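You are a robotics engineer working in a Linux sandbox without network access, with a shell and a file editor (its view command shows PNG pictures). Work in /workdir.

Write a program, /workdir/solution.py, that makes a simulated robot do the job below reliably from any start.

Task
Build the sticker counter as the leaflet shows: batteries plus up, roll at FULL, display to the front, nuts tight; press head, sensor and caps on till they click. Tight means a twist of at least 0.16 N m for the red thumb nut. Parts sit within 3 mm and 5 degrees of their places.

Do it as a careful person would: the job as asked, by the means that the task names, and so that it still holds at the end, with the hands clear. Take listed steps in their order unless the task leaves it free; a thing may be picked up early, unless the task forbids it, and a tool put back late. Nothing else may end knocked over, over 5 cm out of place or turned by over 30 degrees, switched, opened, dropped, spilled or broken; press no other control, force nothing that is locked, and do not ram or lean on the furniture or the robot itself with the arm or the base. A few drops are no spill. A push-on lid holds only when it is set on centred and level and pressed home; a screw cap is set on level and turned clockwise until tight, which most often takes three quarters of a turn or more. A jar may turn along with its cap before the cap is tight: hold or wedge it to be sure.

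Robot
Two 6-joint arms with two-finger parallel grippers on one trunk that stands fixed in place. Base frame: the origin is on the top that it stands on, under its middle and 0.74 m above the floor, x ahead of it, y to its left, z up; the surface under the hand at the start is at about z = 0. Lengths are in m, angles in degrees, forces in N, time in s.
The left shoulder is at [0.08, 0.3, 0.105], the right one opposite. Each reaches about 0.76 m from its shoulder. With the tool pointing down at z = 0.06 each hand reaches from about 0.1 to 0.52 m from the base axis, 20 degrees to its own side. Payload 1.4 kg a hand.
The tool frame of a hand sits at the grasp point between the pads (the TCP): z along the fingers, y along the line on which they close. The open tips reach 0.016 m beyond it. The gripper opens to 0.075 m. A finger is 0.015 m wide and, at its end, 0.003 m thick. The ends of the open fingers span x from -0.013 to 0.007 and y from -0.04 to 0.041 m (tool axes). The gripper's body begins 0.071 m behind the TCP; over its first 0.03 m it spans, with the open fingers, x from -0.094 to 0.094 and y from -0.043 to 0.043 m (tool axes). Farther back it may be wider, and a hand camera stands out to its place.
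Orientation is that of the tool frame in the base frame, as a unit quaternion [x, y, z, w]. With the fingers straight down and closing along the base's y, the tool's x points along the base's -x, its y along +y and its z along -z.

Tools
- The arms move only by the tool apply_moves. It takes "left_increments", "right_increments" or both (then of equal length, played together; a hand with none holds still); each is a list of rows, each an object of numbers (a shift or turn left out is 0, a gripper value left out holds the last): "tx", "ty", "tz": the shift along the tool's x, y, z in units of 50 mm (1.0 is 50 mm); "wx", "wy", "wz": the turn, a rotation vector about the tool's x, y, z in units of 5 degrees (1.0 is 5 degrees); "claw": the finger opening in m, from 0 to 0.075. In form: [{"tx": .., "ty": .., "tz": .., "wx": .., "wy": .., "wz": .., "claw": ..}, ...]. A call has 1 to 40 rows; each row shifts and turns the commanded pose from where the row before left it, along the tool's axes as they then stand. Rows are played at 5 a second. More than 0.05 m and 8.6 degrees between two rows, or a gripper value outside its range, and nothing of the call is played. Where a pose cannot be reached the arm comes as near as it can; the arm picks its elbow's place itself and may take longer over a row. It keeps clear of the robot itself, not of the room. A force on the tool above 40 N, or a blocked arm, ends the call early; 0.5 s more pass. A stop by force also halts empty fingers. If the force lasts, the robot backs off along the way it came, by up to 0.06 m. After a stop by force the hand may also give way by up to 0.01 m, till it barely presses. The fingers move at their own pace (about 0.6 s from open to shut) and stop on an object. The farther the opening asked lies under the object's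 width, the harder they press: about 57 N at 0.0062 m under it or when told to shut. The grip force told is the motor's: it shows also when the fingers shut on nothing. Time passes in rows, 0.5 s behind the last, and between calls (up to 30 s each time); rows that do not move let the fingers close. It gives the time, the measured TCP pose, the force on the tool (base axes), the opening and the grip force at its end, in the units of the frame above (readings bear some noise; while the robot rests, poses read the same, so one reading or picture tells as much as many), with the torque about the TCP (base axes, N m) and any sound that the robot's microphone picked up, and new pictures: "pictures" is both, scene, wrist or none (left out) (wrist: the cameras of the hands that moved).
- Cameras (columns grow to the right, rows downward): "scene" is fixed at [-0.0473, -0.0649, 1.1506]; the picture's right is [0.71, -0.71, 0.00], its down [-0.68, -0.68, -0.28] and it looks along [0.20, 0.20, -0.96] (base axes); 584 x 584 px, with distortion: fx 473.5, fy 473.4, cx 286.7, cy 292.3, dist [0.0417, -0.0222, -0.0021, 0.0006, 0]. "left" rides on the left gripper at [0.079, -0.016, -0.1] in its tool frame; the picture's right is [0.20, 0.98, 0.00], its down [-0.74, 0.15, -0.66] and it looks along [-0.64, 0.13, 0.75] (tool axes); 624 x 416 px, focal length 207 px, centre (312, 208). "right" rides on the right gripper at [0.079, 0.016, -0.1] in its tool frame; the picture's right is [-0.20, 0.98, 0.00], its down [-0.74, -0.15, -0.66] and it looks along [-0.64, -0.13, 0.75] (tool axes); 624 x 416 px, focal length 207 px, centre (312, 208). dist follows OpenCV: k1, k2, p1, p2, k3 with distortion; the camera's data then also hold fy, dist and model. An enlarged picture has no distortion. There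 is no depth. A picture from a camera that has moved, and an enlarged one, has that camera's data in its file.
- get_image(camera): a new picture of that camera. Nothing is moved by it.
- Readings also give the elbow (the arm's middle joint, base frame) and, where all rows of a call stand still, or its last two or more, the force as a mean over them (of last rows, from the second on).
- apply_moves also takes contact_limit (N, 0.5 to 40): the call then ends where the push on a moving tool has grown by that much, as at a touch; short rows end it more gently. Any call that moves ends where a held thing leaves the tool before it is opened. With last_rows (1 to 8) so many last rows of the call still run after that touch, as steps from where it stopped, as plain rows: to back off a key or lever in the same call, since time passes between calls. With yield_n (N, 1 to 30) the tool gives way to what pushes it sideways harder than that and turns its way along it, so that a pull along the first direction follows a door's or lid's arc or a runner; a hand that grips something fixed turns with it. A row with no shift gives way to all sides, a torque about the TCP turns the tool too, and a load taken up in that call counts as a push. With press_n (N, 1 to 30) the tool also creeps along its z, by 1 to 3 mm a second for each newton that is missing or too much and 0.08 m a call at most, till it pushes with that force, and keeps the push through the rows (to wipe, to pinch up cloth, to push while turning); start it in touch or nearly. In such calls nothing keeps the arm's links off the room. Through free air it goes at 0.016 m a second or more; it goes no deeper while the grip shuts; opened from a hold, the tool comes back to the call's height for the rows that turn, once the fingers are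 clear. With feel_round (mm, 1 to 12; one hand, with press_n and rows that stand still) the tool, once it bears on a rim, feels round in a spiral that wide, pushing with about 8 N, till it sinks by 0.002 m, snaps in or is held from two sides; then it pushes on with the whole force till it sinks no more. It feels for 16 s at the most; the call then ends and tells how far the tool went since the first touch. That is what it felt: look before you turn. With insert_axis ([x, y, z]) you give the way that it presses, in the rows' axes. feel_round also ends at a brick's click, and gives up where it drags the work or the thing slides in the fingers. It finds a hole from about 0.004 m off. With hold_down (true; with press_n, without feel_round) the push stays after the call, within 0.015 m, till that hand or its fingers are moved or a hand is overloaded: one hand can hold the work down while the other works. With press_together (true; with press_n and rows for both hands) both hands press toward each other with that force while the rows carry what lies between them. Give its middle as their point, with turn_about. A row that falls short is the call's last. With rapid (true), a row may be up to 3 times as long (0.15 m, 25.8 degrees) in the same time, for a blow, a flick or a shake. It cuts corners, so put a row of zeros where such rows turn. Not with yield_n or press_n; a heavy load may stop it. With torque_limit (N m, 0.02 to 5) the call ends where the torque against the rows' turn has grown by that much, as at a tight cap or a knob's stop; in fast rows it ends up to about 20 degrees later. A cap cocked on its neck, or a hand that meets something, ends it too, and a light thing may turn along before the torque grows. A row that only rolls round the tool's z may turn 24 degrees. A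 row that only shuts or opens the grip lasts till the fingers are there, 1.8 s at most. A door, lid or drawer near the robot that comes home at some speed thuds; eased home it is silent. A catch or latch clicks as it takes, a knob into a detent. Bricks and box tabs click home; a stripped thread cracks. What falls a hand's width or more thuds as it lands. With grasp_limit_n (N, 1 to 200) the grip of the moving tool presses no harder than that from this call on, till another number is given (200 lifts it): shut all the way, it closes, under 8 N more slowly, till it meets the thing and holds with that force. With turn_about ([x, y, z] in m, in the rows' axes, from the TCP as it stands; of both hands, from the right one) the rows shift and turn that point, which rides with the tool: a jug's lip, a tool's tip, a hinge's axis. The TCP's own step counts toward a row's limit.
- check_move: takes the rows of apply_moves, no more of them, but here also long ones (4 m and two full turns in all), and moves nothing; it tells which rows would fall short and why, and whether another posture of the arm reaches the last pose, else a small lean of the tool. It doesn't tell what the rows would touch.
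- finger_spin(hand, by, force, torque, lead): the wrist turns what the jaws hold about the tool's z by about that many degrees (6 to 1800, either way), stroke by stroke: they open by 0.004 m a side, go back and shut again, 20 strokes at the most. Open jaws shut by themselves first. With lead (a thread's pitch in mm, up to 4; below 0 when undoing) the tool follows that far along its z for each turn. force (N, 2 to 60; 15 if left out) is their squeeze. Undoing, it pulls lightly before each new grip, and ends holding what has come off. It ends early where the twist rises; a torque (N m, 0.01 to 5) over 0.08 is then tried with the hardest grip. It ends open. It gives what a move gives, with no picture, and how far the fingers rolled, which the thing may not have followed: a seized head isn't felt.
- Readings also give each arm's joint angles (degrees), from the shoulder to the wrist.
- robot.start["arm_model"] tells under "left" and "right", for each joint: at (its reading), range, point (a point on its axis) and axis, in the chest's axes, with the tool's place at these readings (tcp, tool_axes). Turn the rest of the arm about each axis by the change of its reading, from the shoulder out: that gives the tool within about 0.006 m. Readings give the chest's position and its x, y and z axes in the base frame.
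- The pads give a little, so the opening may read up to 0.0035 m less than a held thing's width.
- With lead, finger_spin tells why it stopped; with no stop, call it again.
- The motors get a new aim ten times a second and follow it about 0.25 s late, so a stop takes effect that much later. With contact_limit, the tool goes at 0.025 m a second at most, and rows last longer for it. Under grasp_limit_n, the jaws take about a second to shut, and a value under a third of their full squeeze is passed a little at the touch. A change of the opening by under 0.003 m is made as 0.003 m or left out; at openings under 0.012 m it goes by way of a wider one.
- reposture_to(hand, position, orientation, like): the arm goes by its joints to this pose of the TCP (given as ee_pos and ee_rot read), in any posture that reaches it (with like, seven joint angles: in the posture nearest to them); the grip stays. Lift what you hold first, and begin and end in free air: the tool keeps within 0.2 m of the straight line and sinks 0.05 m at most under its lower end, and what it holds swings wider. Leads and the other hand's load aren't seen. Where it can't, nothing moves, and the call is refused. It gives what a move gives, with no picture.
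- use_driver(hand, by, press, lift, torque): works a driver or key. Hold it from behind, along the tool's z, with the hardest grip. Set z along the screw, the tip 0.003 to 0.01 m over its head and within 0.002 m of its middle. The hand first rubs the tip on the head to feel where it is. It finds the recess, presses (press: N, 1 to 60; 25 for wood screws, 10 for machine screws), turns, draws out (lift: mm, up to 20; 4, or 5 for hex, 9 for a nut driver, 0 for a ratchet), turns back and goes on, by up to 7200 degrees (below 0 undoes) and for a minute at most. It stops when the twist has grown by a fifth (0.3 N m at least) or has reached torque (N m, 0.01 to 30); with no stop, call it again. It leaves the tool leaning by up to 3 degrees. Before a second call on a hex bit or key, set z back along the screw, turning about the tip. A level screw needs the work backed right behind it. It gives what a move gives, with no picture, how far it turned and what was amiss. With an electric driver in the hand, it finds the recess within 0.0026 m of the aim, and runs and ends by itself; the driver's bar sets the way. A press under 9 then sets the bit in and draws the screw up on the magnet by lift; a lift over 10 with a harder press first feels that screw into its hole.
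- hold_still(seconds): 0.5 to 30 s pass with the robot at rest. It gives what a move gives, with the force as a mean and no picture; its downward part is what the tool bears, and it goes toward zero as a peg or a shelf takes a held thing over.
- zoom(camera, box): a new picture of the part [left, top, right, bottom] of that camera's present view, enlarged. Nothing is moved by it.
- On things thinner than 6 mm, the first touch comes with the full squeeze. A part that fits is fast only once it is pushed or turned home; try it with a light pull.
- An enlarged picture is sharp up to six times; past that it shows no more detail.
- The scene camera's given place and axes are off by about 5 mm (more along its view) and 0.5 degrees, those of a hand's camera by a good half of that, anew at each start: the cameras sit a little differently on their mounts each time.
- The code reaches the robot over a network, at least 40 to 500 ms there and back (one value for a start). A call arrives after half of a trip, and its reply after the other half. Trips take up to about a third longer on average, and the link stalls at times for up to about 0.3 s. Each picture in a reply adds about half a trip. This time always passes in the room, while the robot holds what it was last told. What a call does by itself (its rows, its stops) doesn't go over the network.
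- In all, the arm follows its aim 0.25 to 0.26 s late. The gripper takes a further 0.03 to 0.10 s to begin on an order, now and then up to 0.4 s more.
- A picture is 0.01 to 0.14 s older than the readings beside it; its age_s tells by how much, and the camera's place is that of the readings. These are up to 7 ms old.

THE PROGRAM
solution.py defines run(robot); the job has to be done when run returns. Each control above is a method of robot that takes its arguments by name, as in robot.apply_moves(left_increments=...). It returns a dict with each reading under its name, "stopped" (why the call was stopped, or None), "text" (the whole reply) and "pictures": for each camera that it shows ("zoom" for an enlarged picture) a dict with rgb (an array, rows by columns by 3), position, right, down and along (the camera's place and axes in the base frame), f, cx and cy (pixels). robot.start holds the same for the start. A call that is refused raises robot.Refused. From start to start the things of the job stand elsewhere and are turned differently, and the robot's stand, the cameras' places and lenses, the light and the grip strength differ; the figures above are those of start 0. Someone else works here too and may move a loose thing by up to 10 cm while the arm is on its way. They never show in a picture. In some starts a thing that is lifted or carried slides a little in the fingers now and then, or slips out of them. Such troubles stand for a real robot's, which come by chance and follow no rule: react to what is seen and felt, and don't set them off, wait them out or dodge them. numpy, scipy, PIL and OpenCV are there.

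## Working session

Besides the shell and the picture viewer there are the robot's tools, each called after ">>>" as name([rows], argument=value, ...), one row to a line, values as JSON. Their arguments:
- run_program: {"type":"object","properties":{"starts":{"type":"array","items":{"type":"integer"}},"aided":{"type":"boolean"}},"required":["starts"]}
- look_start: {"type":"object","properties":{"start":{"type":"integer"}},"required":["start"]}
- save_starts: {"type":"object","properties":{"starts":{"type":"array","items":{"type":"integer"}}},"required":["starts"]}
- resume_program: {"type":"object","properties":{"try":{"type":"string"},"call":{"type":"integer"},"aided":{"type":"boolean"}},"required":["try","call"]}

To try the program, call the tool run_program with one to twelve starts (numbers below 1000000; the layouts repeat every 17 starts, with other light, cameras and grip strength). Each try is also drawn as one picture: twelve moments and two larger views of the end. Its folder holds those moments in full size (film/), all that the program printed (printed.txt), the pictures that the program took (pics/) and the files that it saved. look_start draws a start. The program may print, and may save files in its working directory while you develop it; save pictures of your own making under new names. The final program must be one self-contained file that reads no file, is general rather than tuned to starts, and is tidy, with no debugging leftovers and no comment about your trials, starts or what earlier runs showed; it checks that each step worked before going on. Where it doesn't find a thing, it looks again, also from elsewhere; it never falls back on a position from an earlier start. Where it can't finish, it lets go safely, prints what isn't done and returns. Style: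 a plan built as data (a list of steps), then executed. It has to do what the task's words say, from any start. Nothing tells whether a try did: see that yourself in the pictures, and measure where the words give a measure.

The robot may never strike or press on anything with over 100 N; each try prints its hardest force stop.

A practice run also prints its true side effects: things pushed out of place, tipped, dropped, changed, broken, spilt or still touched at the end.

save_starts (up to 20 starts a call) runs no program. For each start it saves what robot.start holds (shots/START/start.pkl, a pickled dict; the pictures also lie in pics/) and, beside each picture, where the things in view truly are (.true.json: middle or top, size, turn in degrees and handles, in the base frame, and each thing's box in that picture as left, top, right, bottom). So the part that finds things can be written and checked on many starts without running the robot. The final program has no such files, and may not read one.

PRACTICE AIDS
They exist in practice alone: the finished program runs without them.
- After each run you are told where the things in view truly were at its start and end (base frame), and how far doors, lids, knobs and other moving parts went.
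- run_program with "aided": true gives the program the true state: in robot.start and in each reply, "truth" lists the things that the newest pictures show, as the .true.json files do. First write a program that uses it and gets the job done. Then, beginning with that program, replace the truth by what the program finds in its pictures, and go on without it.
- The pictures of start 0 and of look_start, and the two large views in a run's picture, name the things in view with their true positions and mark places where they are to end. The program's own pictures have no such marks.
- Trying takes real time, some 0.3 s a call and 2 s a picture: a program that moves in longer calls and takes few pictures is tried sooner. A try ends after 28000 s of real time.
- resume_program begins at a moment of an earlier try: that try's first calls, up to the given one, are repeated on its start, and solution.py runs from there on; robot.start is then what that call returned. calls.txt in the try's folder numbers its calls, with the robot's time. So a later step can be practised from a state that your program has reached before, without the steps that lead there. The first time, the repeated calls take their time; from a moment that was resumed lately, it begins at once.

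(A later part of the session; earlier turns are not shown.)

>>> run_program(starts=[1,2,4,5,6,7,8,9,10,11,12,13], aided=true)

```text
start 1: the program ran to its end; ended at 144 s after 55 calls; force stops 0; side effects: none; picture: runs/021_start1/film.png
truly, at the start (base frame, m): sticker counter base middle [0.344, 0.127, 0.05], turned -89.0 degrees; orange reel platter middle [0.302, 0.469, 0.018], turned 22.0 degrees; clear top flange middle [0.191, -0.028, 0.008], turned -24.0 degrees; brass thrust bush middle [0.089, 0.576, 0.006], turned 150.0 degrees; orange reel platter middle [0.292, 0.34, 0.018], turned 166.0 degrees; clear top flange middle [0.387, -0.101, 0.008], turned 169.0 degrees; full sticker roll middle [0.435, 0.487, 0.017], turned -32.0 degrees; empty card core middle [0.147, 0.418, 0.017], turned -91.0 degrees; white guide roller middle [0.218, 0.128, 0.018], turned 70.0 degrees; white guide roller middle [0.467, -0.097, 0.018], turned -28.0 degrees; white guide roller middle [0.148, -0.128, 0.018], turned -87.0 degrees; green battery middle [0.615, -0.138, 0.025], turned 146.0 degrees; green battery middle [0.111, -0.118, 0.025], turned 136.0 degrees; red thumb nut middle [0.465, 0.107, 0.007], turned -46.0 degrees; red thumb nut middle [0.46, 0.209, 0.007], turned -167.0 degrees; black pin cap middle [0.396, -0.305, 0.006], turned -28.0 degrees
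truly, at the end (base frame, m): sticker counter base middle [0.344, 0.127, 0.05], turned -89.0 degrees; brass thrust bush middle [0.155, 0.331, 0.006], turned -50.0 degrees; orange reel platter middle [0.302, 0.469, 0.018], turned 22.0 degrees; clear top flange middle [0.191, -0.028, 0.008], turned -24.0 degrees; brass thrust bush middle [0.089, 0.576, 0.006], turned 150.0 degrees; orange reel platter middle [0.292, 0.34, 0.018], turned 166.0 degrees; clear top flange middle [0.387, -0.101, 0.008], turned 169.0 degrees; full sticker roll middle [0.435, 0.487, 0.017], turned -32.0 degrees; empty card core middle [0.147, 0.418, 0.017], turned -91.0 degrees; white guide roller middle [0.218, 0.128, 0.018], turned 70.0 degrees; white guide roller middle [0.467, -0.097, 0.018], turned -28.0 degrees; white guide roller middle [0.148, -0.128, 0.018], turned -87.0 degrees; green battery middle [0.615, -0.138, 0.025], turned 146.0 degrees; green battery middle [0.111, -0.118, 0.025], turned 136.0 degrees; red thumb nut middle [0.465, 0.107, 0.007], turned -46.0 degrees; red thumb nut middle [0.46, 0.209, 0.007], turned -167.0 degrees
sensor: DROPPED 55
CRASH 55

start 2: the program ran to its end; ended at 128 s after 62 calls; force stops 0; side effects: none; picture: runs/021_start2/film.png
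truly, at the start (base frame, m): sticker counter base middle [0.292, 0.076, 0.05], turned 0.0 degrees; brass thrust bush middle [0.099, 0.407, 0.006], turned -25.0 degrees; orange reel platter middle [0.251, 0.306, 0.018], turned 40.0 degrees; clear top flange middle [0.245, -0.338, 0.008], turned -138.0 degrees; brass thrust bush middle [0.2, 0.44, 0.006], turned 45.0 degrees; orange reel platter middle [0.376, 0.234, 0.018], turned -92.0 degrees; clear top flange middle [0.433, -0.098, 0.008], turned -179.0 degrees; full sticker roll middle [0.487, 0.432, 0.017], turned 20.0 degrees; empty card core middle [0.288, 0.468, 0.017], turned -153.0 degrees; white guide roller middle [0.563, -0.156, 0.018], turned -7.0 degrees; white guide roller middle [0.465, -0.274, 0.018], turned -41.0 degrees; white guide roller middle [0.502, -0.158, 0.018], turned -69.0 degrees; green battery middle [0.347, -0.133, 0.025], turned 88.0 degrees; green battery middle [0.488, -0.217, 0.025], turned -151.0 degrees; red thumb nut middle [0.387, 0.374, 0.007], turned 7.0 degrees; red thumb nut middle [0.484, 0.189, 0.007], turned 45.0 degrees
truly, at the end (base frame, m): sticker counter base middle [0.292, 0.076, 0.05], turned 0.0 degrees; brass thrust bush middle [0.099, 0.407, 0.006], turned -25.0 degrees; orange reel platter middle [0.251, 0.306, 0.018], turned 40.0 degrees; clear top flange middle [0.245, -0.338, 0.008], turned -138.0 degrees; brass thrust bush middle [0.2, 0.44, 0.006], turned 45.0 degrees; orange reel platter middle [0.376, 0.236, 0.018], turned -92.0 degrees; clear top flange middle [0.433, -0.098, 0.008], turned -179.0 degrees; full sticker roll middle [0.487, 0.432, 0.017], turned 20.0 degrees; empty card core middle [0.288, 0.468, 0.017], turned -153.0 degrees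; white guide roller middle [0.563, -0.156, 0.018], turned -7.0 degrees; white guide roller middle [0.465, -0.274, 0.018], turned -41.0 degrees; white guide roller middle [0.502, -0.158, 0.018], turned -69.0 degrees; green battery middle [0.347, -0.133, 0.025], turned 88.0 degrees; green battery middle [0.488, -0.217, 0.025], turned -151.0 degrees; red thumb nut middle [0.387, 0.374, 0.007], turned 7.0 degrees; red thumb nut middle [0.484, 0.189, 0.007], turned 45.0 degrees
sensor: DROPPED 62
CRASH 62

start 4: the program ran to its end; ended at 411 s after 93 calls; force stops 0; side effects: none; picture: runs/021_start4/film.png
truly, at the start (base frame, m): sticker counter base middle [0.337, 0.01, 0.05], turned -93.0 degrees; brass thrust bush middle [0.288, 0.282, 0.006], turned 93.0 degrees; orange reel platter middle [0.178, 0.376, 0.018], turned -117.0 degrees; clear top flange middle [0.162, -0.041, 0.008], turned 7.0 degrees; orange reel platter middle [0.376, 0.248, 0.018], turned -173.0 degrees; clear top flange middle [0.393, -0.196, 0.008], turned -178.0 degrees; full sticker roll middle [0.521, 0.331, 0.017], turned 0.0 degrees; empty card core middle [0.394, 0.393, 0.017], turned 25.0 degrees; white guide roller middle [0.295, -0.345, 0.018], turned 112.0 degrees; white guide roller middle [0.428, -0.41, 0.018], turned -129.0 degrees; white guide roller middle [0.194, -0.119, 0.018], turned 176.0 degrees; green battery middle [0.233, -0.443, 0.025], turned -86.0 degrees; green battery middle [0.317, -0.202, 0.025], turned 165.0 degrees; red thumb nut middle [0.473, 0.187, 0.007], turned -113.0 degrees; red thumb nut middle [0.479, 0.1, 0.007], turned 91.0 degrees; black pin cap middle [0.528, -0.276, 0.006], turned -77.0 degrees
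truly, at the end (base frame, m): sticker counter base middle [0.337, 0.01, 0.05], turned -93.0 degrees; brass thrust bush middle [0.288, 0.282, 0.006], turned 93.0 degrees; orange reel platter middle [0.178, 0.376, 0.018], turned -117.0 degrees; clear top flange middle [0.162, -0.041, 0.008], turned 7.0 degrees; brass thrust bush middle [0.197, 0.238, 0.006], turned -25.0 degrees; orange reel platter middle [0.376, 0.248, 0.018], turned -173.0 degrees; clear top flange middle [0.393, -0.196, 0.008], turned -178.0 degrees; full sticker roll middle [0.521, 0.331, 0.017], turned 0.0 degrees; empty card core middle [0.394, 0.393, 0.017], turned 25.0 degrees; white guide roller middle [0.295, -0.345, 0.018], turned 112.0 degrees; white guide roller middle [0.428, -0.41, 0.018], turned -129.0 degrees; white guide roller middle [0.143, -0.137, 0.008], turned -30.0 degrees; green battery middle [0.233, -0.443, 0.025], turned -86.0 degrees; green battery middle [0.317, -0.202, 0.025], turned 165.0 degrees; red thumb nut middle [0.473, 0.187, 0.007], turned -113.0 degrees; red thumb nut middle [0.479, 0.1, 0.007], turned 91.0 degrees
roller 1: DROPPED 93
CRASH 93

start 5: the program ran to its end; ended at 121 s after 54 calls; force stops 0; side effects: none; picture: runs/021_start5/film.png
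truly, at the start (base frame, m): sticker counter base middle [0.33, 0.036, 0.05], turned -88.0 degrees; brass thrust bush middle [0.453, 0.236, 0.006], turned -40.0 degrees; orange reel platter middle [0.097, 0.125, 0.018], turned 105.0 degrees; clear top flange middle [0.137, -0.049, 0.008], turned -74.0 degrees; brass thrust bush middle [0.275, 0.264, 0.006], turned 11.0 degrees; orange reel platter middle [0.415, 0.452, 0.018], turned 101.0 degrees; clear top flange middle [0.348, -0.169, 0.008], turned 180.0 degrees; full sticker roll middle [0.352, 0.312, 0.017], turned 146.0 degrees; empty card core middle [0.233, 0.368, 0.017], turned -173.0 degrees; white guide roller middle [0.549, -0.354, 0.018], turned 23.0 degrees; white guide roller middle [0.309, -0.345, 0.018], turned -177.0 degrees; white guide roller middle [0.418, -0.157, 0.018], turned -28.0 degrees; green battery middle [0.448, -0.052, 0.025], turned -148.0 degrees; green battery middle [0.492, -0.001, 0.025], turned -20.0 degrees; red thumb nut middle [0.46, 0.136, 0.007], turned 176.0 degrees; red thumb nut middle [0.466, 0.066, 0.007], turned -164.0 degrees
truly, at the end (base frame, m): sticker counter base middle [0.33, 0.036, 0.05], turned -88.0 degrees; brass thrust bush middle [0.453, 0.236, 0.006], turned -40.0 degrees; orange reel platter middle [0.097, 0.125, 0.018], turned 105.0 degrees; clear top flange middle [0.137, -0.049, 0.008], turned -74.0 degrees; brass thrust bush middle [0.275, 0.264, 0.006], turned 11.0 degrees; orange reel platter middle [0.415, 0.452, 0.018], turned 101.0 degrees; clear top flange middle [0.348, -0.169, 0.008], turned 180.0 degrees; full sticker roll middle [0.352, 0.312, 0.017], turned 146.0 degrees; empty card core middle [0.233, 0.368, 0.017], turned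 -173.0 degrees; white guide roller middle [0.549, -0.354, 0.018], turned 23.0 degrees; white guide roller middle [0.309, -0.345, 0.018], turned -177.0 degrees; white guide roller middle [0.274, 0.096, 0.052], turned -50.0 degrees; green battery middle [0.492, -0.001, 0.025], turned -20.0 degrees; red thumb nut middle [0.46, 0.136, 0.007], turned 176.0 degrees; red thumb nut middle [0.466, 0.066, 0.007], turned -164.0 degrees; black pin cap middle [0.111, -0.402, 0.006], turned -55.0 degrees
roller 1: DROPPED 54
CRASH 54

start 6: the program ran to its end; ended at 119 s after 54 calls; force stops 0; side effects: none; picture: runs/021_start6/film.png
truly, at the start (base frame, m): sticker counter base middle [0.337, 0.123, 0.05], turned -90.0 degrees; brass thrust bush middle [0.487, 0.301, 0.006], turned 46.0 degrees; orange reel platter middle [0.23, 0.366, 0.018], turned 61.0 degrees; clear top flange middle [0.181, -0.319, 0.008], turned -107.0 degrees; brass thrust bush middle [0.094, 0.446, 0.006], turned 62.0 degrees; orange reel platter middle [0.392, 0.378, 0.018], turned -161.0 degrees; clear top flange middle [0.402, -0.105, 0.008], turned -123.0 degrees; full sticker roll middle [0.311, 0.514, 0.017], turned -102.0 degrees; empty card core middle [0.216, 0.162, 0.017], turned -93.0 degrees; white guide roller middle [0.241, -0.125, 0.018], turned -146.0 degrees; white guide roller middle [0.388, -0.238, 0.018], turned -8.0 degrees; green battery middle [0.189, -0.148, 0.025], turned -64.0 degrees; green battery middle [0.491, 0.107, 0.025], turned 119.0 degrees; red thumb nut middle [0.447, 0.229, 0.007], turned -106.0 degrees; red thumb nut middle [0.457, 0.167, 0.007], turned -25.0 degrees; black pin cap middle [0.307, -0.379, 0.006], turned 22.0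 degrees
truly, at the end (base frame, m): sticker counter base middle [0.337, 0.123, 0.05], turned -90.0 degrees; brass thrust bush middle [0.487, 0.301, 0.006], turned 46.0 degrees; orange reel platter middle [0.23, 0.366, 0.018], turned 61.0 degrees; clear top flange middle [0.181, -0.319, 0.008], turned -107.0 degrees; brass thrust bush middle [0.094, 0.446, 0.006], turned 62.0 degrees; orange reel platter middle [0.392, 0.378, 0.018], turned -161.0 degrees; clear top flange middle [0.402, -0.105, 0.008], turned -123.0 degrees; full sticker roll middle [0.311, 0.514, 0.017], turned -102.0 degrees; empty card core middle [0.216, 0.162, 0.017], turned -93.0 degrees; white guide roller middle [0.172, 0.093, 0.018], turned -46.0 degrees; white guide roller middle [0.241, -0.125, 0.018], turned -146.0 degrees; white guide roller middle [0.388, -0.238, 0.018], turned -8.0 degrees; green battery middle [0.189, -0.148, 0.025], turned -64.0 degrees; green battery middle [0.458, 0.132, 0.007], turned 104.0 degrees; red thumb nut middle [0.447, 0.229, 0.007], turned -106.0 degrees; red thumb nut middle [0.457, 0.167, 0.007], turned -25.0 degrees
battery 1: DROPPED 54
CRASH 54

start 7: the program ran to its end; ended at 120 s after 53 calls; force stops 0; side effects: none; picture: runs/021_start7/film.png
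truly, at the start (base frame, m): sticker counter base middle [0.229, -0.029, 0.05], turned 2.0 degrees; orange reel platter middle [0.125, 0.133, 0.018], turned 130.0 degrees; clear top flange middle [0.287, -0.205, 0.008], turned 175.0 degrees; brass thrust bush middle [0.284, 0.158, 0.006], turned -95.0 degrees; orange reel platter middle [0.422, 0.294, 0.018], turned -14.0 degrees; clear top flange middle [0.398, -0.191, 0.008], turned -176.0 degrees; full sticker roll middle [0.313, 0.355, 0.017], turned -64.0 degrees; empty card core middle [0.432, 0.041, 0.017], turned -127.0 degrees; white guide roller middle [0.192, -0.263, 0.018], turned 71.0 degrees; white guide roller middle [0.47, -0.08, 0.018], turned 15.0 degrees; green battery middle [0.122, -0.136, 0.025], turned 99.0 degrees; green battery middle [0.496, -0.21, 0.025], turned -16.0 degrees; red thumb nut middle [0.416, 0.178, 0.007], turned 151.0 degrees; red thumb nut middle [0.469, 0.157, 0.007], turned 126.0 degrees; black pin cap middle [0.211, -0.201, 0.006], turned 139.0 degrees; black pin cap middle [0.209, -0.158, 0.006], turned 170.0 degrees
truly, at the end (base frame, m): sticker counter base middle [0.229, -0.029, 0.05], turned 2.0 degrees; brass thrust bush middle [0.289, 0.21, 0.006], turned -172.0 degrees; orange reel platter middle [0.125, 0.133, 0.018], turned 130.0 degrees; clear top flange middle [0.287, -0.205, 0.008], turned 175.0 degrees; brass thrust bush middle [0.166, 0.011, 0.026], turned -29.0 degrees; orange reel platter middle [0.422, 0.294, 0.018], turned -14.0 degrees; clear top flange middle [0.398, -0.191, 0.008], turned -176.0 degrees; full sticker roll middle [0.313, 0.355, 0.017], turned -64.0 degrees; empty card core middle [0.432, 0.041, 0.017], turned -127.0 degrees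; white guide roller middle [0.179, -0.397, 0.018], turned 43.0 degrees; white guide roller middle [0.192, -0.263, 0.018], turned 71.0 degrees; white guide roller middle [0.47, -0.08, 0.018], turned 15.0 degrees; green battery middle [0.122, -0.136, 0.025], turned 99.0 degrees; green battery middle [0.496, -0.21, 0.025], turned -16.0 degrees; red thumb nut middle [0.416, 0.178, 0.007], turned 151.0 degrees; red thumb nut middle [0.469, 0.157, 0.007], turned 126.0 degrees
bush 1: DROPPED 53
CRASH 53

start 8: the program ran to its end; ended at 245 s after 85 calls; force stops 0; side effects: none; picture: runs/021_start8/film.png
truly, at the start (base frame, m): sticker counter base middle [0.353, -0.249, 0.05], turned -89.0 degrees; brass thrust bush middle [0.313, 0.007, 0.006], turned 137.0 degrees; orange reel platter middle [0.372, 0.19, 0.018], turned 16.0 degrees; clear top flange middle [0.177, -0.3, 0.008], turned -59.0 degrees; brass thrust bush middle [0.167, -0.194, 0.006], turned -91.0 degrees; orange reel platter middle [0.212, 0.091, 0.018], turned 12.0 degrees; clear top flange middle [0.387, -0.487, 0.008], turned -172.0 degrees; full sticker roll middle [0.501, 0.056, 0.017], turned 128.0 degrees; empty card core middle [0.249, -0.047, 0.017], turned -55.0 degrees; white guide roller middle [0.549, -0.594, 0.018], turned 48.0 degrees; white guide roller middle [0.09, -0.636, 0.018], turned -82.0 degrees; white guide roller middle [0.511, -0.293, 0.018], turned -138.0 degrees; green battery middle [0.451, -0.673, 0.025], turned -113.0 degrees; green battery middle [0.278, -0.462, 0.025], turned 60.0 degrees; red thumb nut middle [0.469, -0.158, 0.007], turned 171.0 degrees; red thumb nut middle [0.481, -0.227, 0.007], turned 13.0 degrees
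truly, at the end (base frame, m): sticker counter base middle [0.353, -0.249, 0.05], turned -89.0 degrees; brass thrust bush middle [0.345, -0.023, 0.006], turned 120.0 degrees; orange reel platter middle [0.372, 0.19, 0.018], turned 16.0 degrees; clear top flange middle [0.177, -0.3, 0.008], turned -59.0 degrees; brass thrust bush middle [0.167, -0.194, 0.006], turned -91.0 degrees; orange reel platter middle [0.212, 0.091, 0.018], turned 12.0 degrees; full sticker roll middle [0.501, 0.056, 0.017], turned 128.0 degrees; empty card core middle [0.249, -0.047, 0.017], turned -55.0 degrees; white guide roller middle [0.549, -0.594, 0.018], turned 48.0 degrees; white guide roller middle [0.09, -0.636, 0.018], turned -82.0 degrees; white guide roller middle [0.511, -0.293, 0.018], turned -138.0 degrees; green battery middle [0.451, -0.673, 0.025], turned -113.0 degrees; red thumb nut middle [0.469, -0.158, 0.007], turned 171.0 degrees; red thumb nut middle [0.481, -0.227, 0.007], turned 13.0 degrees; black pin cap middle [0.523, -0.635, 0.006], turned -136.0 degrees; black pin cap middle [0.092, -0.446, 0.006], turned -170.0 degrees
bush 1: DROPPED 85
CRASH 85

start 9: the program ran to its end; ended at 142 s after 60 calls; force stops 0; side effects: none; picture: runs/021_start9/film.png
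truly, at the start (base frame, m): sticker counter base middle [0.343, -0.181, 0.05], turned -89.0 degrees; brass thrust bush middle [0.25, 0.006, 0.006], turned -1.0 degrees; orange reel platter middle [0.113, 0.151, 0.018], turned -56.0 degrees; clear top flange middle [0.221, -0.586, 0.008], turned -11.0 degrees; brass thrust bush middle [0.149, 0.024, 0.006], turned -167.0 degrees; orange reel platter middle [0.366, 0.104, 0.018], turned 23.0 degrees; clear top flange middle [0.399, -0.401, 0.008], turned -170.0 degrees; full sticker roll middle [0.529, 0.144, 0.017], turned 11.0 degrees; empty card core middle [0.364, 0.002, 0.017], turned 77.0 degrees; white guide roller middle [0.392, -0.559, 0.018], turned 35.0 degrees; white guide roller middle [0.453, -0.309, 0.018], turned 120.0 degrees; white guide roller middle [0.468, -0.248, 0.018], turned 30.0 degrees; green battery middle [0.161, -0.334, 0.025], turned 21.0 degrees; red thumb nut middle [0.455, -0.042, 0.007], turned 158.0 degrees; red thumb nut middle [0.458, -0.194, 0.007], turned -152.0 degrees; black pin cap middle [0.526, -0.47, 0.006], turned -2.0 degrees
truly, at the end (base frame, m): sticker counter base middle [0.343, -0.181, 0.05], turned -89.0 degrees; brass thrust bush middle [0.25, 0.006, 0.006], turned -1.0 degrees; orange reel platter middle [0.113, 0.151, 0.018], turned -56.0 degrees; clear top flange middle [0.221, -0.586, 0.008], turned -11.0 degrees; brass thrust bush middle [0.149, 0.024, 0.006], turned -167.0 degrees; orange reel platter middle [0.366, 0.104, 0.018], turned 23.0 degrees; clear top flange middle [0.399, -0.401, 0.008], turned -170.0 degrees; full sticker roll middle [0.529, 0.144, 0.017], turned 11.0 degrees; empty card core middle [0.364, 0.002, 0.017], turned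 77.0 degrees; white guide roller middle [0.392, -0.559, 0.018], turned 35.0 degrees; white guide roller middle [0.453, -0.309, 0.018], turned 120.0 degrees; white guide roller middle [0.468, -0.248, 0.018], turned 30.0 degrees; green battery middle [0.145, -0.426, 0.025], turned 60.0 degrees; green battery middle [0.511, -0.163, 0.007], turned 0.0 degrees; red thumb nut middle [0.455, -0.042, 0.007], turned 158.0 degrees; red thumb nut middle [0.458, -0.194, 0.007], turned -152.0 degrees
battery 1: DROPPED 60
CRASH 60

start 10: the program ran to its end; ended at 218 s after 87 calls; force stops 0; side effects: none; picture: runs/021_start10/film.png
truly, at the start (base frame, m): sticker counter base middle [0.335, -0.18, 0.05], turned -90.0 degrees; brass thrust bush middle [0.146, 0.102, 0.006], turned 151.0 degrees; orange reel platter middle [0.298, 0.028, 0.018], turned -172.0 degrees; clear top flange middle [0.149, -0.128, 0.008], turned 142.0 degrees; brass thrust bush middle [0.208, -0.033, 0.006], turned 173.0 degrees; orange reel platter middle [0.465, 0.096, 0.018], turned -127.0 degrees; clear top flange middle [0.446, -0.662, 0.008], turned -166.0 degrees; full sticker roll middle [0.328, 0.264, 0.017], turned 48.0 degrees; empty card core middle [0.117, -0.025, 0.017], turned -82.0 degrees; white guide roller middle [0.353, -0.594, 0.018], turned -19.0 degrees; white guide roller middle [0.376, -0.363, 0.018], turned -73.0 degrees; white guide roller middle [0.075, -0.462, 0.018], turned 127.0 degrees; green battery middle [0.447, -0.159, 0.025], turned -61.0 degrees; green battery middle [0.395, -0.493, 0.025], turned -41.0 degrees; red thumb nut middle [0.477, -0.039, 0.007], turned 154.0 degrees; red thumb nut middle [0.481, -0.095, 0.007],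 turned 96.0 degrees
truly, at the end (base frame, m): sticker counter base middle [0.335, -0.18, 0.05], turned -90.0 degrees; brass thrust bush middle [0.232, 0.085, 0.006], turned 139.0 degrees; orange reel platter middle [0.298, 0.028, 0.018], turned -172.0 degrees; clear top flange middle [0.149, -0.128, 0.008], turned 142.0 degrees; brass thrust bush middle [0.208, -0.033, 0.006], turned 173.0 degrees; orange reel platter middle [0.465, 0.096, 0.018], turned -127.0 degrees; clear top flange middle [0.446, -0.662, 0.008], turned -166.0 degrees; full sticker roll middle [0.328, 0.264, 0.017], turned 48.0 degrees; empty card core middle [0.117, -0.025, 0.017], turned -82.0 degrees; white guide roller middle [0.376, -0.363, 0.018], turned -73.0 degrees; white guide roller middle [0.075, -0.462, 0.018], turned 127.0 degrees; green battery middle [0.447, -0.159, 0.025], turned -61.0 degrees; green battery middle [0.395, -0.493, 0.025], turned -41.0 degrees; red thumb nut middle [0.477, -0.039, 0.007], turned 154.0 degrees; red thumb nut middle [0.481, -0.095, 0.007], turned 96.0 degrees; black pin cap middle [0.265, -0.361, 0.006], turned 117.0 degrees
bush 1: DROPPED 87
CRASH 87

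start 11: the program ran to its end; ended at 148 s after 63 calls; force stops 0; side effects: none; picture: runs/021_start11/film.png
truly, at the start (base frame, m): sticker counter base middle [0.349, -0.181, 0.05], turned -92.0 degrees; brass thrust bush middle [0.111, 0.066, 0.006], turned -168.0 degrees; orange reel platter middle [0.229, 0.33, 0.018], turned -179.0 degrees; clear top flange middle [0.283, -0.392, 0.008], turned 165.0 degrees; brass thrust bush middle [0.254, 0.015, 0.006], turned 57.0 degrees; orange reel platter middle [0.417, 0.088, 0.018], turned -161.0 degrees; clear top flange middle [0.404, -0.395, 0.008], turned -178.0 degrees; full sticker roll middle [0.301, 0.156, 0.017], turned 24.0 degrees; empty card core middle [0.167, -0.035, 0.017], turned 109.0 degrees; white guide roller middle [0.387, -0.684, 0.018], turned 53.0 degrees; white guide roller middle [0.299, -0.601, 0.018], turned 103.0 degrees; white guide roller middle [0.473, -0.324, 0.018], turned 39.0 degrees; green battery middle [0.485, -0.521, 0.025], turned 18.0 degrees; green battery middle [0.16, -0.544, 0.025], turned 30.0 degrees; red thumb nut middle [0.483, -0.05, 0.007], turned 43.0 degrees; red thumb nut middle [0.473, -0.122, 0.007], turned -158.0 degrees
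truly, at the end (base frame, m): sticker counter base middle [0.349, -0.181, 0.05], turned -92.0 degrees; brass thrust bush middle [0.31, 0.044, 0.014], turned 33.0 degrees; orange reel platter middle [0.229, 0.33, 0.018], turned -179.0 degrees; clear top flange middle [0.283, -0.392, 0.008], turned 165.0 degrees; brass thrust bush middle [0.254, 0.016, 0.006], turned 58.0 degrees; orange reel platter middle [0.417, 0.088, 0.018], turned -161.0 degrees; clear top flange middle [0.404, -0.395, 0.008], turned -178.0 degrees; full sticker roll middle [0.301, 0.156, 0.017], turned 24.0 degrees; empty card core middle [0.167, -0.035, 0.017], turned 109.0 degrees; white guide roller middle [0.387, -0.684, 0.018], turned 53.0 degrees; white guide roller middle [0.299, -0.601, 0.018], turned 103.0 degrees; white guide roller middle [0.473, -0.324, 0.018], turned 39.0 degrees; green battery middle [0.485, -0.521, 0.025], turned 18.0 degrees; green battery middle [0.16, -0.544, 0.025], turned 30.0 degrees; red thumb nut middle [0.483, -0.05, 0.007], turned 43.0 degrees; red thumb nut middle [0.473, -0.122, 0.007], turned -158.0 degrees
bush 1: DROPPED 63
CRASH 63

start 12: the program ran to its end; ended at 132 s after 63 calls; force stops 0; side effects: none; picture: runs/021_start12/film.png
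truly, at the start (base frame, m): sticker counter base middle [0.329, -0.012, 0.05], turned -89.0 degrees; brass thrust bush middle [0.223, 0.16, 0.006], turned 171.0 degrees; orange reel platter middle [0.215, 0.248, 0.018], turned 96.0 degrees; clear top flange middle [0.048, -0.137, 0.008], turned -76.0 degrees; brass thrust bush middle [0.465, 0.197, 0.006], turned 59.0 degrees; orange reel platter middle [0.229, 0.401, 0.018], turned 18.0 degrees; clear top flange middle [0.399, -0.213, 0.008], turned 177.0 degrees; full sticker roll middle [0.43, 0.402, 0.017], turned -30.0 degrees; empty card core middle [0.43, 0.286, 0.017], turned 101.0 degrees; white guide roller middle [0.217, -0.12, 0.018], turned -33.0 degrees; white guide roller middle [0.498, -0.053, 0.018], turned 162.0 degrees; white guide roller middle [0.479, -0.338, 0.018], turned -80.0 degrees; green battery middle [0.471, -0.233, 0.025], turned 37.0 degrees; green battery middle [0.493, -0.441, 0.025], turned 28.0 degrees; red thumb nut middle [0.469, 0.078, 0.007], turned 23.0 degrees; red thumb nut middle [0.495, 0.006, 0.007], turned 175.0 degrees
truly, at the end (base frame, m): sticker counter base middle [0.329, -0.012, 0.05], turned -89.0 degrees; orange reel platter middle [0.215, 0.248, 0.018], turned 96.0 degrees; clear top flange middle [0.048, -0.137, 0.008], turned -76.0 degrees; brass thrust bush middle [0.442, 0.127, 0.006], turned 52.0 degrees; orange reel platter middle [0.229, 0.401, 0.018], turned 18.0 degrees; clear top flange middle [0.399, -0.213, 0.008], turned 177.0 degrees; full sticker roll middle [0.43, 0.402, 0.017], turned -30.0 degrees; empty card core middle [0.43, 0.286, 0.017], turned 101.0 degrees; white guide roller middle [0.217, -0.12, 0.018], turned -33.0 degrees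; white guide roller middle [0.498, -0.053, 0.018], turned 162.0 degrees; white guide roller middle [0.479, -0.338, 0.018], turned -80.0 degrees; green battery middle [0.471, -0.233, 0.025], turned 37.0 degrees; green battery middle [0.493, -0.441, 0.025], turned 28.0 degrees; red thumb nut middle [0.469, 0.078, 0.007], turned 23.0 degrees; red thumb nut middle [0.495, 0.006, 0.007], turned 175.0 degrees; black pin cap middle [0.456, -0.436, 0.006], turned 161.0 degrees
bush 1: DROPPED 63
CRASH 63

start 13: the program ran to its end; ended at 120 s after 58 calls; force stops 0; side effects: none; picture: runs/021_start13/film.png
truly, at the start (base frame, m): sticker counter base middle [0.355, 0.126, 0.05], turned -90.0 degrees; brass thrust bush middle [0.301, 0.595, 0.006], turned 154.0 degrees; orange reel platter middle [0.099, 0.502, 0.018], turned 8.0 degrees; clear top flange middle [0.113, 0.029, 0.008], turned -175.0 degrees; brass thrust bush middle [0.238, 0.231, 0.006], turned -43.0 degrees; orange reel platter middle [0.3, 0.372, 0.018], turned -72.0 degrees; clear top flange middle [0.565, -0.161, 0.008], turned 16.0 degrees; full sticker roll middle [0.46, 0.446, 0.017], turned -159.0 degrees; empty card core middle [0.299, 0.513, 0.017], turned -108.0 degrees; white guide roller middle [0.266, -0.045, 0.018], turned -18.0 degrees; white guide roller middle [0.387, -0.056, 0.018], turned 169.0 degrees; white guide roller middle [0.485, -0.147, 0.018], turned -34.0 degrees; green battery middle [0.384, -0.129, 0.025], turned 77.0 degrees; green battery middle [0.472, -0.033, 0.025], turned 65.0 degrees; red thumb nut middle [0.39, 0.387, 0.007], turned 27.0 degrees; red thumb nut middle [0.474, 0.18, 0.007], turned 37.0 degrees
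truly, at the end (base frame, m): sticker counter base middle [0.355, 0.126, 0.05], turned -90.0 degrees; brass thrust bush middle [0.301, 0.596, 0.006], turned 142.0 degrees; orange reel platter middle [0.099, 0.502, 0.018], turned 8.0 degrees; clear top flange middle [0.113, 0.029, 0.008], turned -175.0 degrees; brass thrust bush middle [0.238, 0.231, 0.006], turned -43.0 degrees; orange reel platter middle [0.3, 0.372, 0.018], turned -72.0 degrees; clear top flange middle [0.565, -0.161, 0.008], turned 16.0 degrees; full sticker roll middle [0.46, 0.446, 0.017], turned -159.0 degrees; empty card core middle [0.299, 0.513, 0.017], turned -108.0 degrees; white guide roller middle [0.266, -0.045, 0.018], turned -18.0 degrees; white guide roller middle [0.387, -0.056, 0.018], turned 169.0 degrees; white guide roller middle [0.485, -0.147, 0.018], turned -34.0 degrees; green battery middle [0.384, -0.129, 0.025], turned 77.0 degrees; green battery middle [0.472, -0.033, 0.025], turned 65.0 degrees; red thumb nut middle [0.39, 0.387, 0.007], turned 27.0 degrees; red thumb nut middle [0.474, 0.18, 0.007], turned 37.0 degrees
bush 1: the bush slipped out of the fingers 58
CRASH 58
```

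```bash
cd /workdir; tail -n 25 runs/021_start1/notes.txt | cut -c1-220; cat x3.py; cat rec.py; cat mk.sh
```

```text
<run_path>.Setback: DROPPED

During handling of the above exception, another exception occurred:

Traceback (most recent call last):
  File "solution.py", line 2230, in run
    _run(_Rec(robot))
    ~~~~^^^^^^^^^^^^^
  File "solution.py", line 2266, in _run
    if not job.persist(step): failed.append(step.name); job.leave()
           ~~~~~~~~~~~^^^^^^
  File "solution.py", line 2124, in persist
    dev.setback(self, step, setback)
    ~~~~~~~~~~~^^^^^^^^^^^^^^^^^^^^^
  File "solution.py", line 2205, in setback
    dev.save(job, PLAN.index(step), 30 + dev.count)
    ~~~~~~~~^^^^^^^^^^^^^^^^^^^^^^^^^^^^^^^^^^^^^^^
  File "solution.py", line 2190, in save
    with gzip.open('state%02d.pkl' % (name or k), 'wb', 1) as f: _P(f).dump(job)
                                                                 ~~~~~~~~~~^^^^^
AttributeError: Can't get local object '_run.<locals>.<lambda>'

[55] PRINT CRASH ^^^^^
AttributeError: Can't get local object '_run.<locals>.<lambda>'

# drops every part once, at a random moment of its first carry
CHAINS = [[0, 1, 2, 3], [4, 6, 8, 10, 5, 9], [14, 17, 15, 18, 12], [2, 3, 0, 14]]
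_dice = None; _armed = [False]
_follow = Arm.follow
def follow(self, joints, step, **options):
    if self.load is None or not _armed[0]: return _follow(self, joints, step, **options)
    _armed[0] = False
    aims, poses = [self.aim], forward(self.side, joints)
    for T, after in itertools.zip_longest(poses, poses[1:]):
        if after is None or len(line(aims[-1], after, step)) > 1: aims += line(aims[-1], T, step)
    n = int(_dice.integers(2, len(aims)))
    aims = aims[:n + 3]
    rows = [dict(zip(ROW_NAMES, (untwist(inv(a) @ b) / ROW_UNITS).tolist())) for a, b in zip(aims, aims[1:])][:40]
    rows[max(0, len(rows) - 3)]['claw'] = min(.075, self.width + .012)
    self.take(self.call('apply_moves', **{self.side + '_increments': rows})); self.aim = self.read
    self.stopped = 'left the tool'
    raise Setback('DROPPED')
Arm.follow = follow
def _run(robot):
    global _dice
    h = int(sum(robot.start['left_ee_pos'] + robot.start['right_ee_pos']) * 1e4 + .5); _dice = np.random.default_rng(h)
    job = Job(robot); job.survey(); dev.save(job, 0); failed = []
    job.tighten = lambda step: None
    for k in CHAINS[h % 4]:
        step = PLAN[k]
        if k == 9: step = step._replace(seat=32, gates=(100,))
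        if k == 12: step = step._replace(gates=(100,))
        note(step.name.upper()); _armed[0] = True
        if k == 9: PLAN_.append(step)
        if not job.persist(step): failed.append(step.name); job.leave()
        if len(_LOG) > 800: break
    job.leave(); dev.save(job, 20); print('FAILED', failed) if failed else print('ALL OK')
PLAN_ = PLAN

# ---- development recorder ----
import pickle as _pk, traceback as _tb, time as _time, resource as _res, os as _os
np.set_printoptions(precision=1, suppress=True, linewidth=200)
_LOG = []
_NOTES = []
def _strip(r):
    r = dict(r)
    if 'pictures' in r:
        r['pictures'] = {c: {k: v for k, v in p.items() if k != 'rgb'} for c, p in r['pictures'].items()}
    return r
def note(*a):
    _NOTES.append('[%d] ' % (len(_LOG) + dev.offset) + ' '.join(('%.3g' % x) if isinstance(x, float) else str(x) for x in a))
class _Rec:
    def __init__(s, robot):
        s._r = robot; s.start = robot.start; s.Refused = robot.Refused
    def __getattr__(s, name):
        def call(**kw):
            try:
                r = getattr(s._r, name)(**kw)
            except s._r.Refused as e:
                _LOG.append((name, kw, 'REFUSED ' + str(e))); note('REFUSED', name, e); raise
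            _LOG.append((name, kw, _strip(r)))
            return r
        return call
class _P(_pk.Pickler):
    def persistent_id(s, o):
        if isinstance(o, _Rec): return 'robot'
        if isinstance(o, type) and globals().get(o.__name__) is o and o.__module__ == __name__: return o.__name__
class dev:
    offset = 0; shown = 0; LAST = 20; STATE = None
    def show(view, things):
        im = np.ascontiguousarray(view.rgb.astype(np.uint8)[..., ::-1])
        for i, (m, T) in enumerate(things):
            for u in outline(m, T, view, 6, things[:i] + things[i + 1:]).uv: cv2.circle(im, tuple(np.round(u * 16).astype(int)), 12, [(255, 0, 255), (0, 255, 0), (255, 255, 0)][i % 3], -1, cv2.LINE_AA, 4)
        dev.shown += 1; cv2.imwrite('s%04d_%03d.jpg' % (len(_LOG) + dev.offset, dev.shown), im[::-1, ::-1])
    def save(job, k, name=None):
        job.done = k; job.calls = len(_LOG) + dev.offset; room, job.world.room = job.world.room, None
        import gzip
        with gzip.open('state%02d.pkl' % (name or k), 'wb', 1) as f: _P(f).dump(job)
        job.world.room = room; note('state', name or k, 'cpu %.0f mem %d' % (_time.process_time(), _res.getrusage(0).ru_maxrss / 1000))
    def load(path, robot):
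        import gzip
        class U(_pk.Unpickler):
            def persistent_load(s, name): return robot if name == 'robot' else globals()[name]
        job = U(gzip.open(path, 'rb')).load(); job.world.chart(); return job
    def resume(robot):
        for path in (dev.STATE or '').split():
            job = dev.load('/workdir/' + path, robot)
            if all(norm(a.read[:3, 3] - robot.start[a.side + '_ee_pos']) < .002 for a in job.arms): dev.offset = job.calls; return job
        assert robot.start['t'] < 1, 'no state fits'
    def setback(job, step, e):
        dev.count += 1
        note('SETBACK', e, [(a.T @ a.load.grip)[:3, 3] / MM for a in job.arms if a.load]); job.pending = e
        dev.save(job, PLAN.index(step), 30 + dev.count)
    count = 0; FAULTS = {}
def print(*a):
    note('PRINT', *a)
    if 'done' not in str(a[0]): __builtins__['print'](str(a[0])[:60], len(_LOG) + dev.offset) if isinstance(__builtins__, dict) else __builtins__.print(str(a[0])[:60], len(_LOG) + dev.offset)
def _run(robot):
    job = dev.resume(robot) or Job(robot)
    if job.world.base is None:
        job.survey()
    failed = []
    for step in PLAN[job.__dict__.get('done', 0):dev.LAST]:
        e, job.pending = job.__dict__.get('pending'), None
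        if e:
            try: job.recover(step, e)
            except Setback as e2: note('SETBACK in resumed recovery', e2)
        else: dev.save(job, PLAN.index(step))
        note(step.name.upper())
        if not job.persist(step):
            failed.append(step.name); job.leave()
            if len(failed) > 2: break
        job.pending = None
    job.leave()
    dev.save(job, dev.LAST); print('FAILED', failed) if failed else print('ALL OK')
def run(robot):
    try:
        _run(_Rec(robot))
    except Exception:
        note(_tb.format_exc()); print('CRASH', _tb.format_exc()[-70:])
    finally:
        _pk.dump((_strip(robot.start), _LOG), open('rec.pkl', 'wb'))
        open('notes.txt', 'w').write('\n'.join(_NOTES) + '\n')
#!/bin/bash
# mk.sh [LAST [STATE]]: development build
cd /workdir; cat src/[a-y]_*.py rec.py > solution.py
echo "dev.LAST = ${1:-20}" >> solution.py
[ -n "$2" ] && echo "dev.STATE = '$2'" >> solution.py
python3 -c "import ast;ast.parse(open('solution.py').read())"
```

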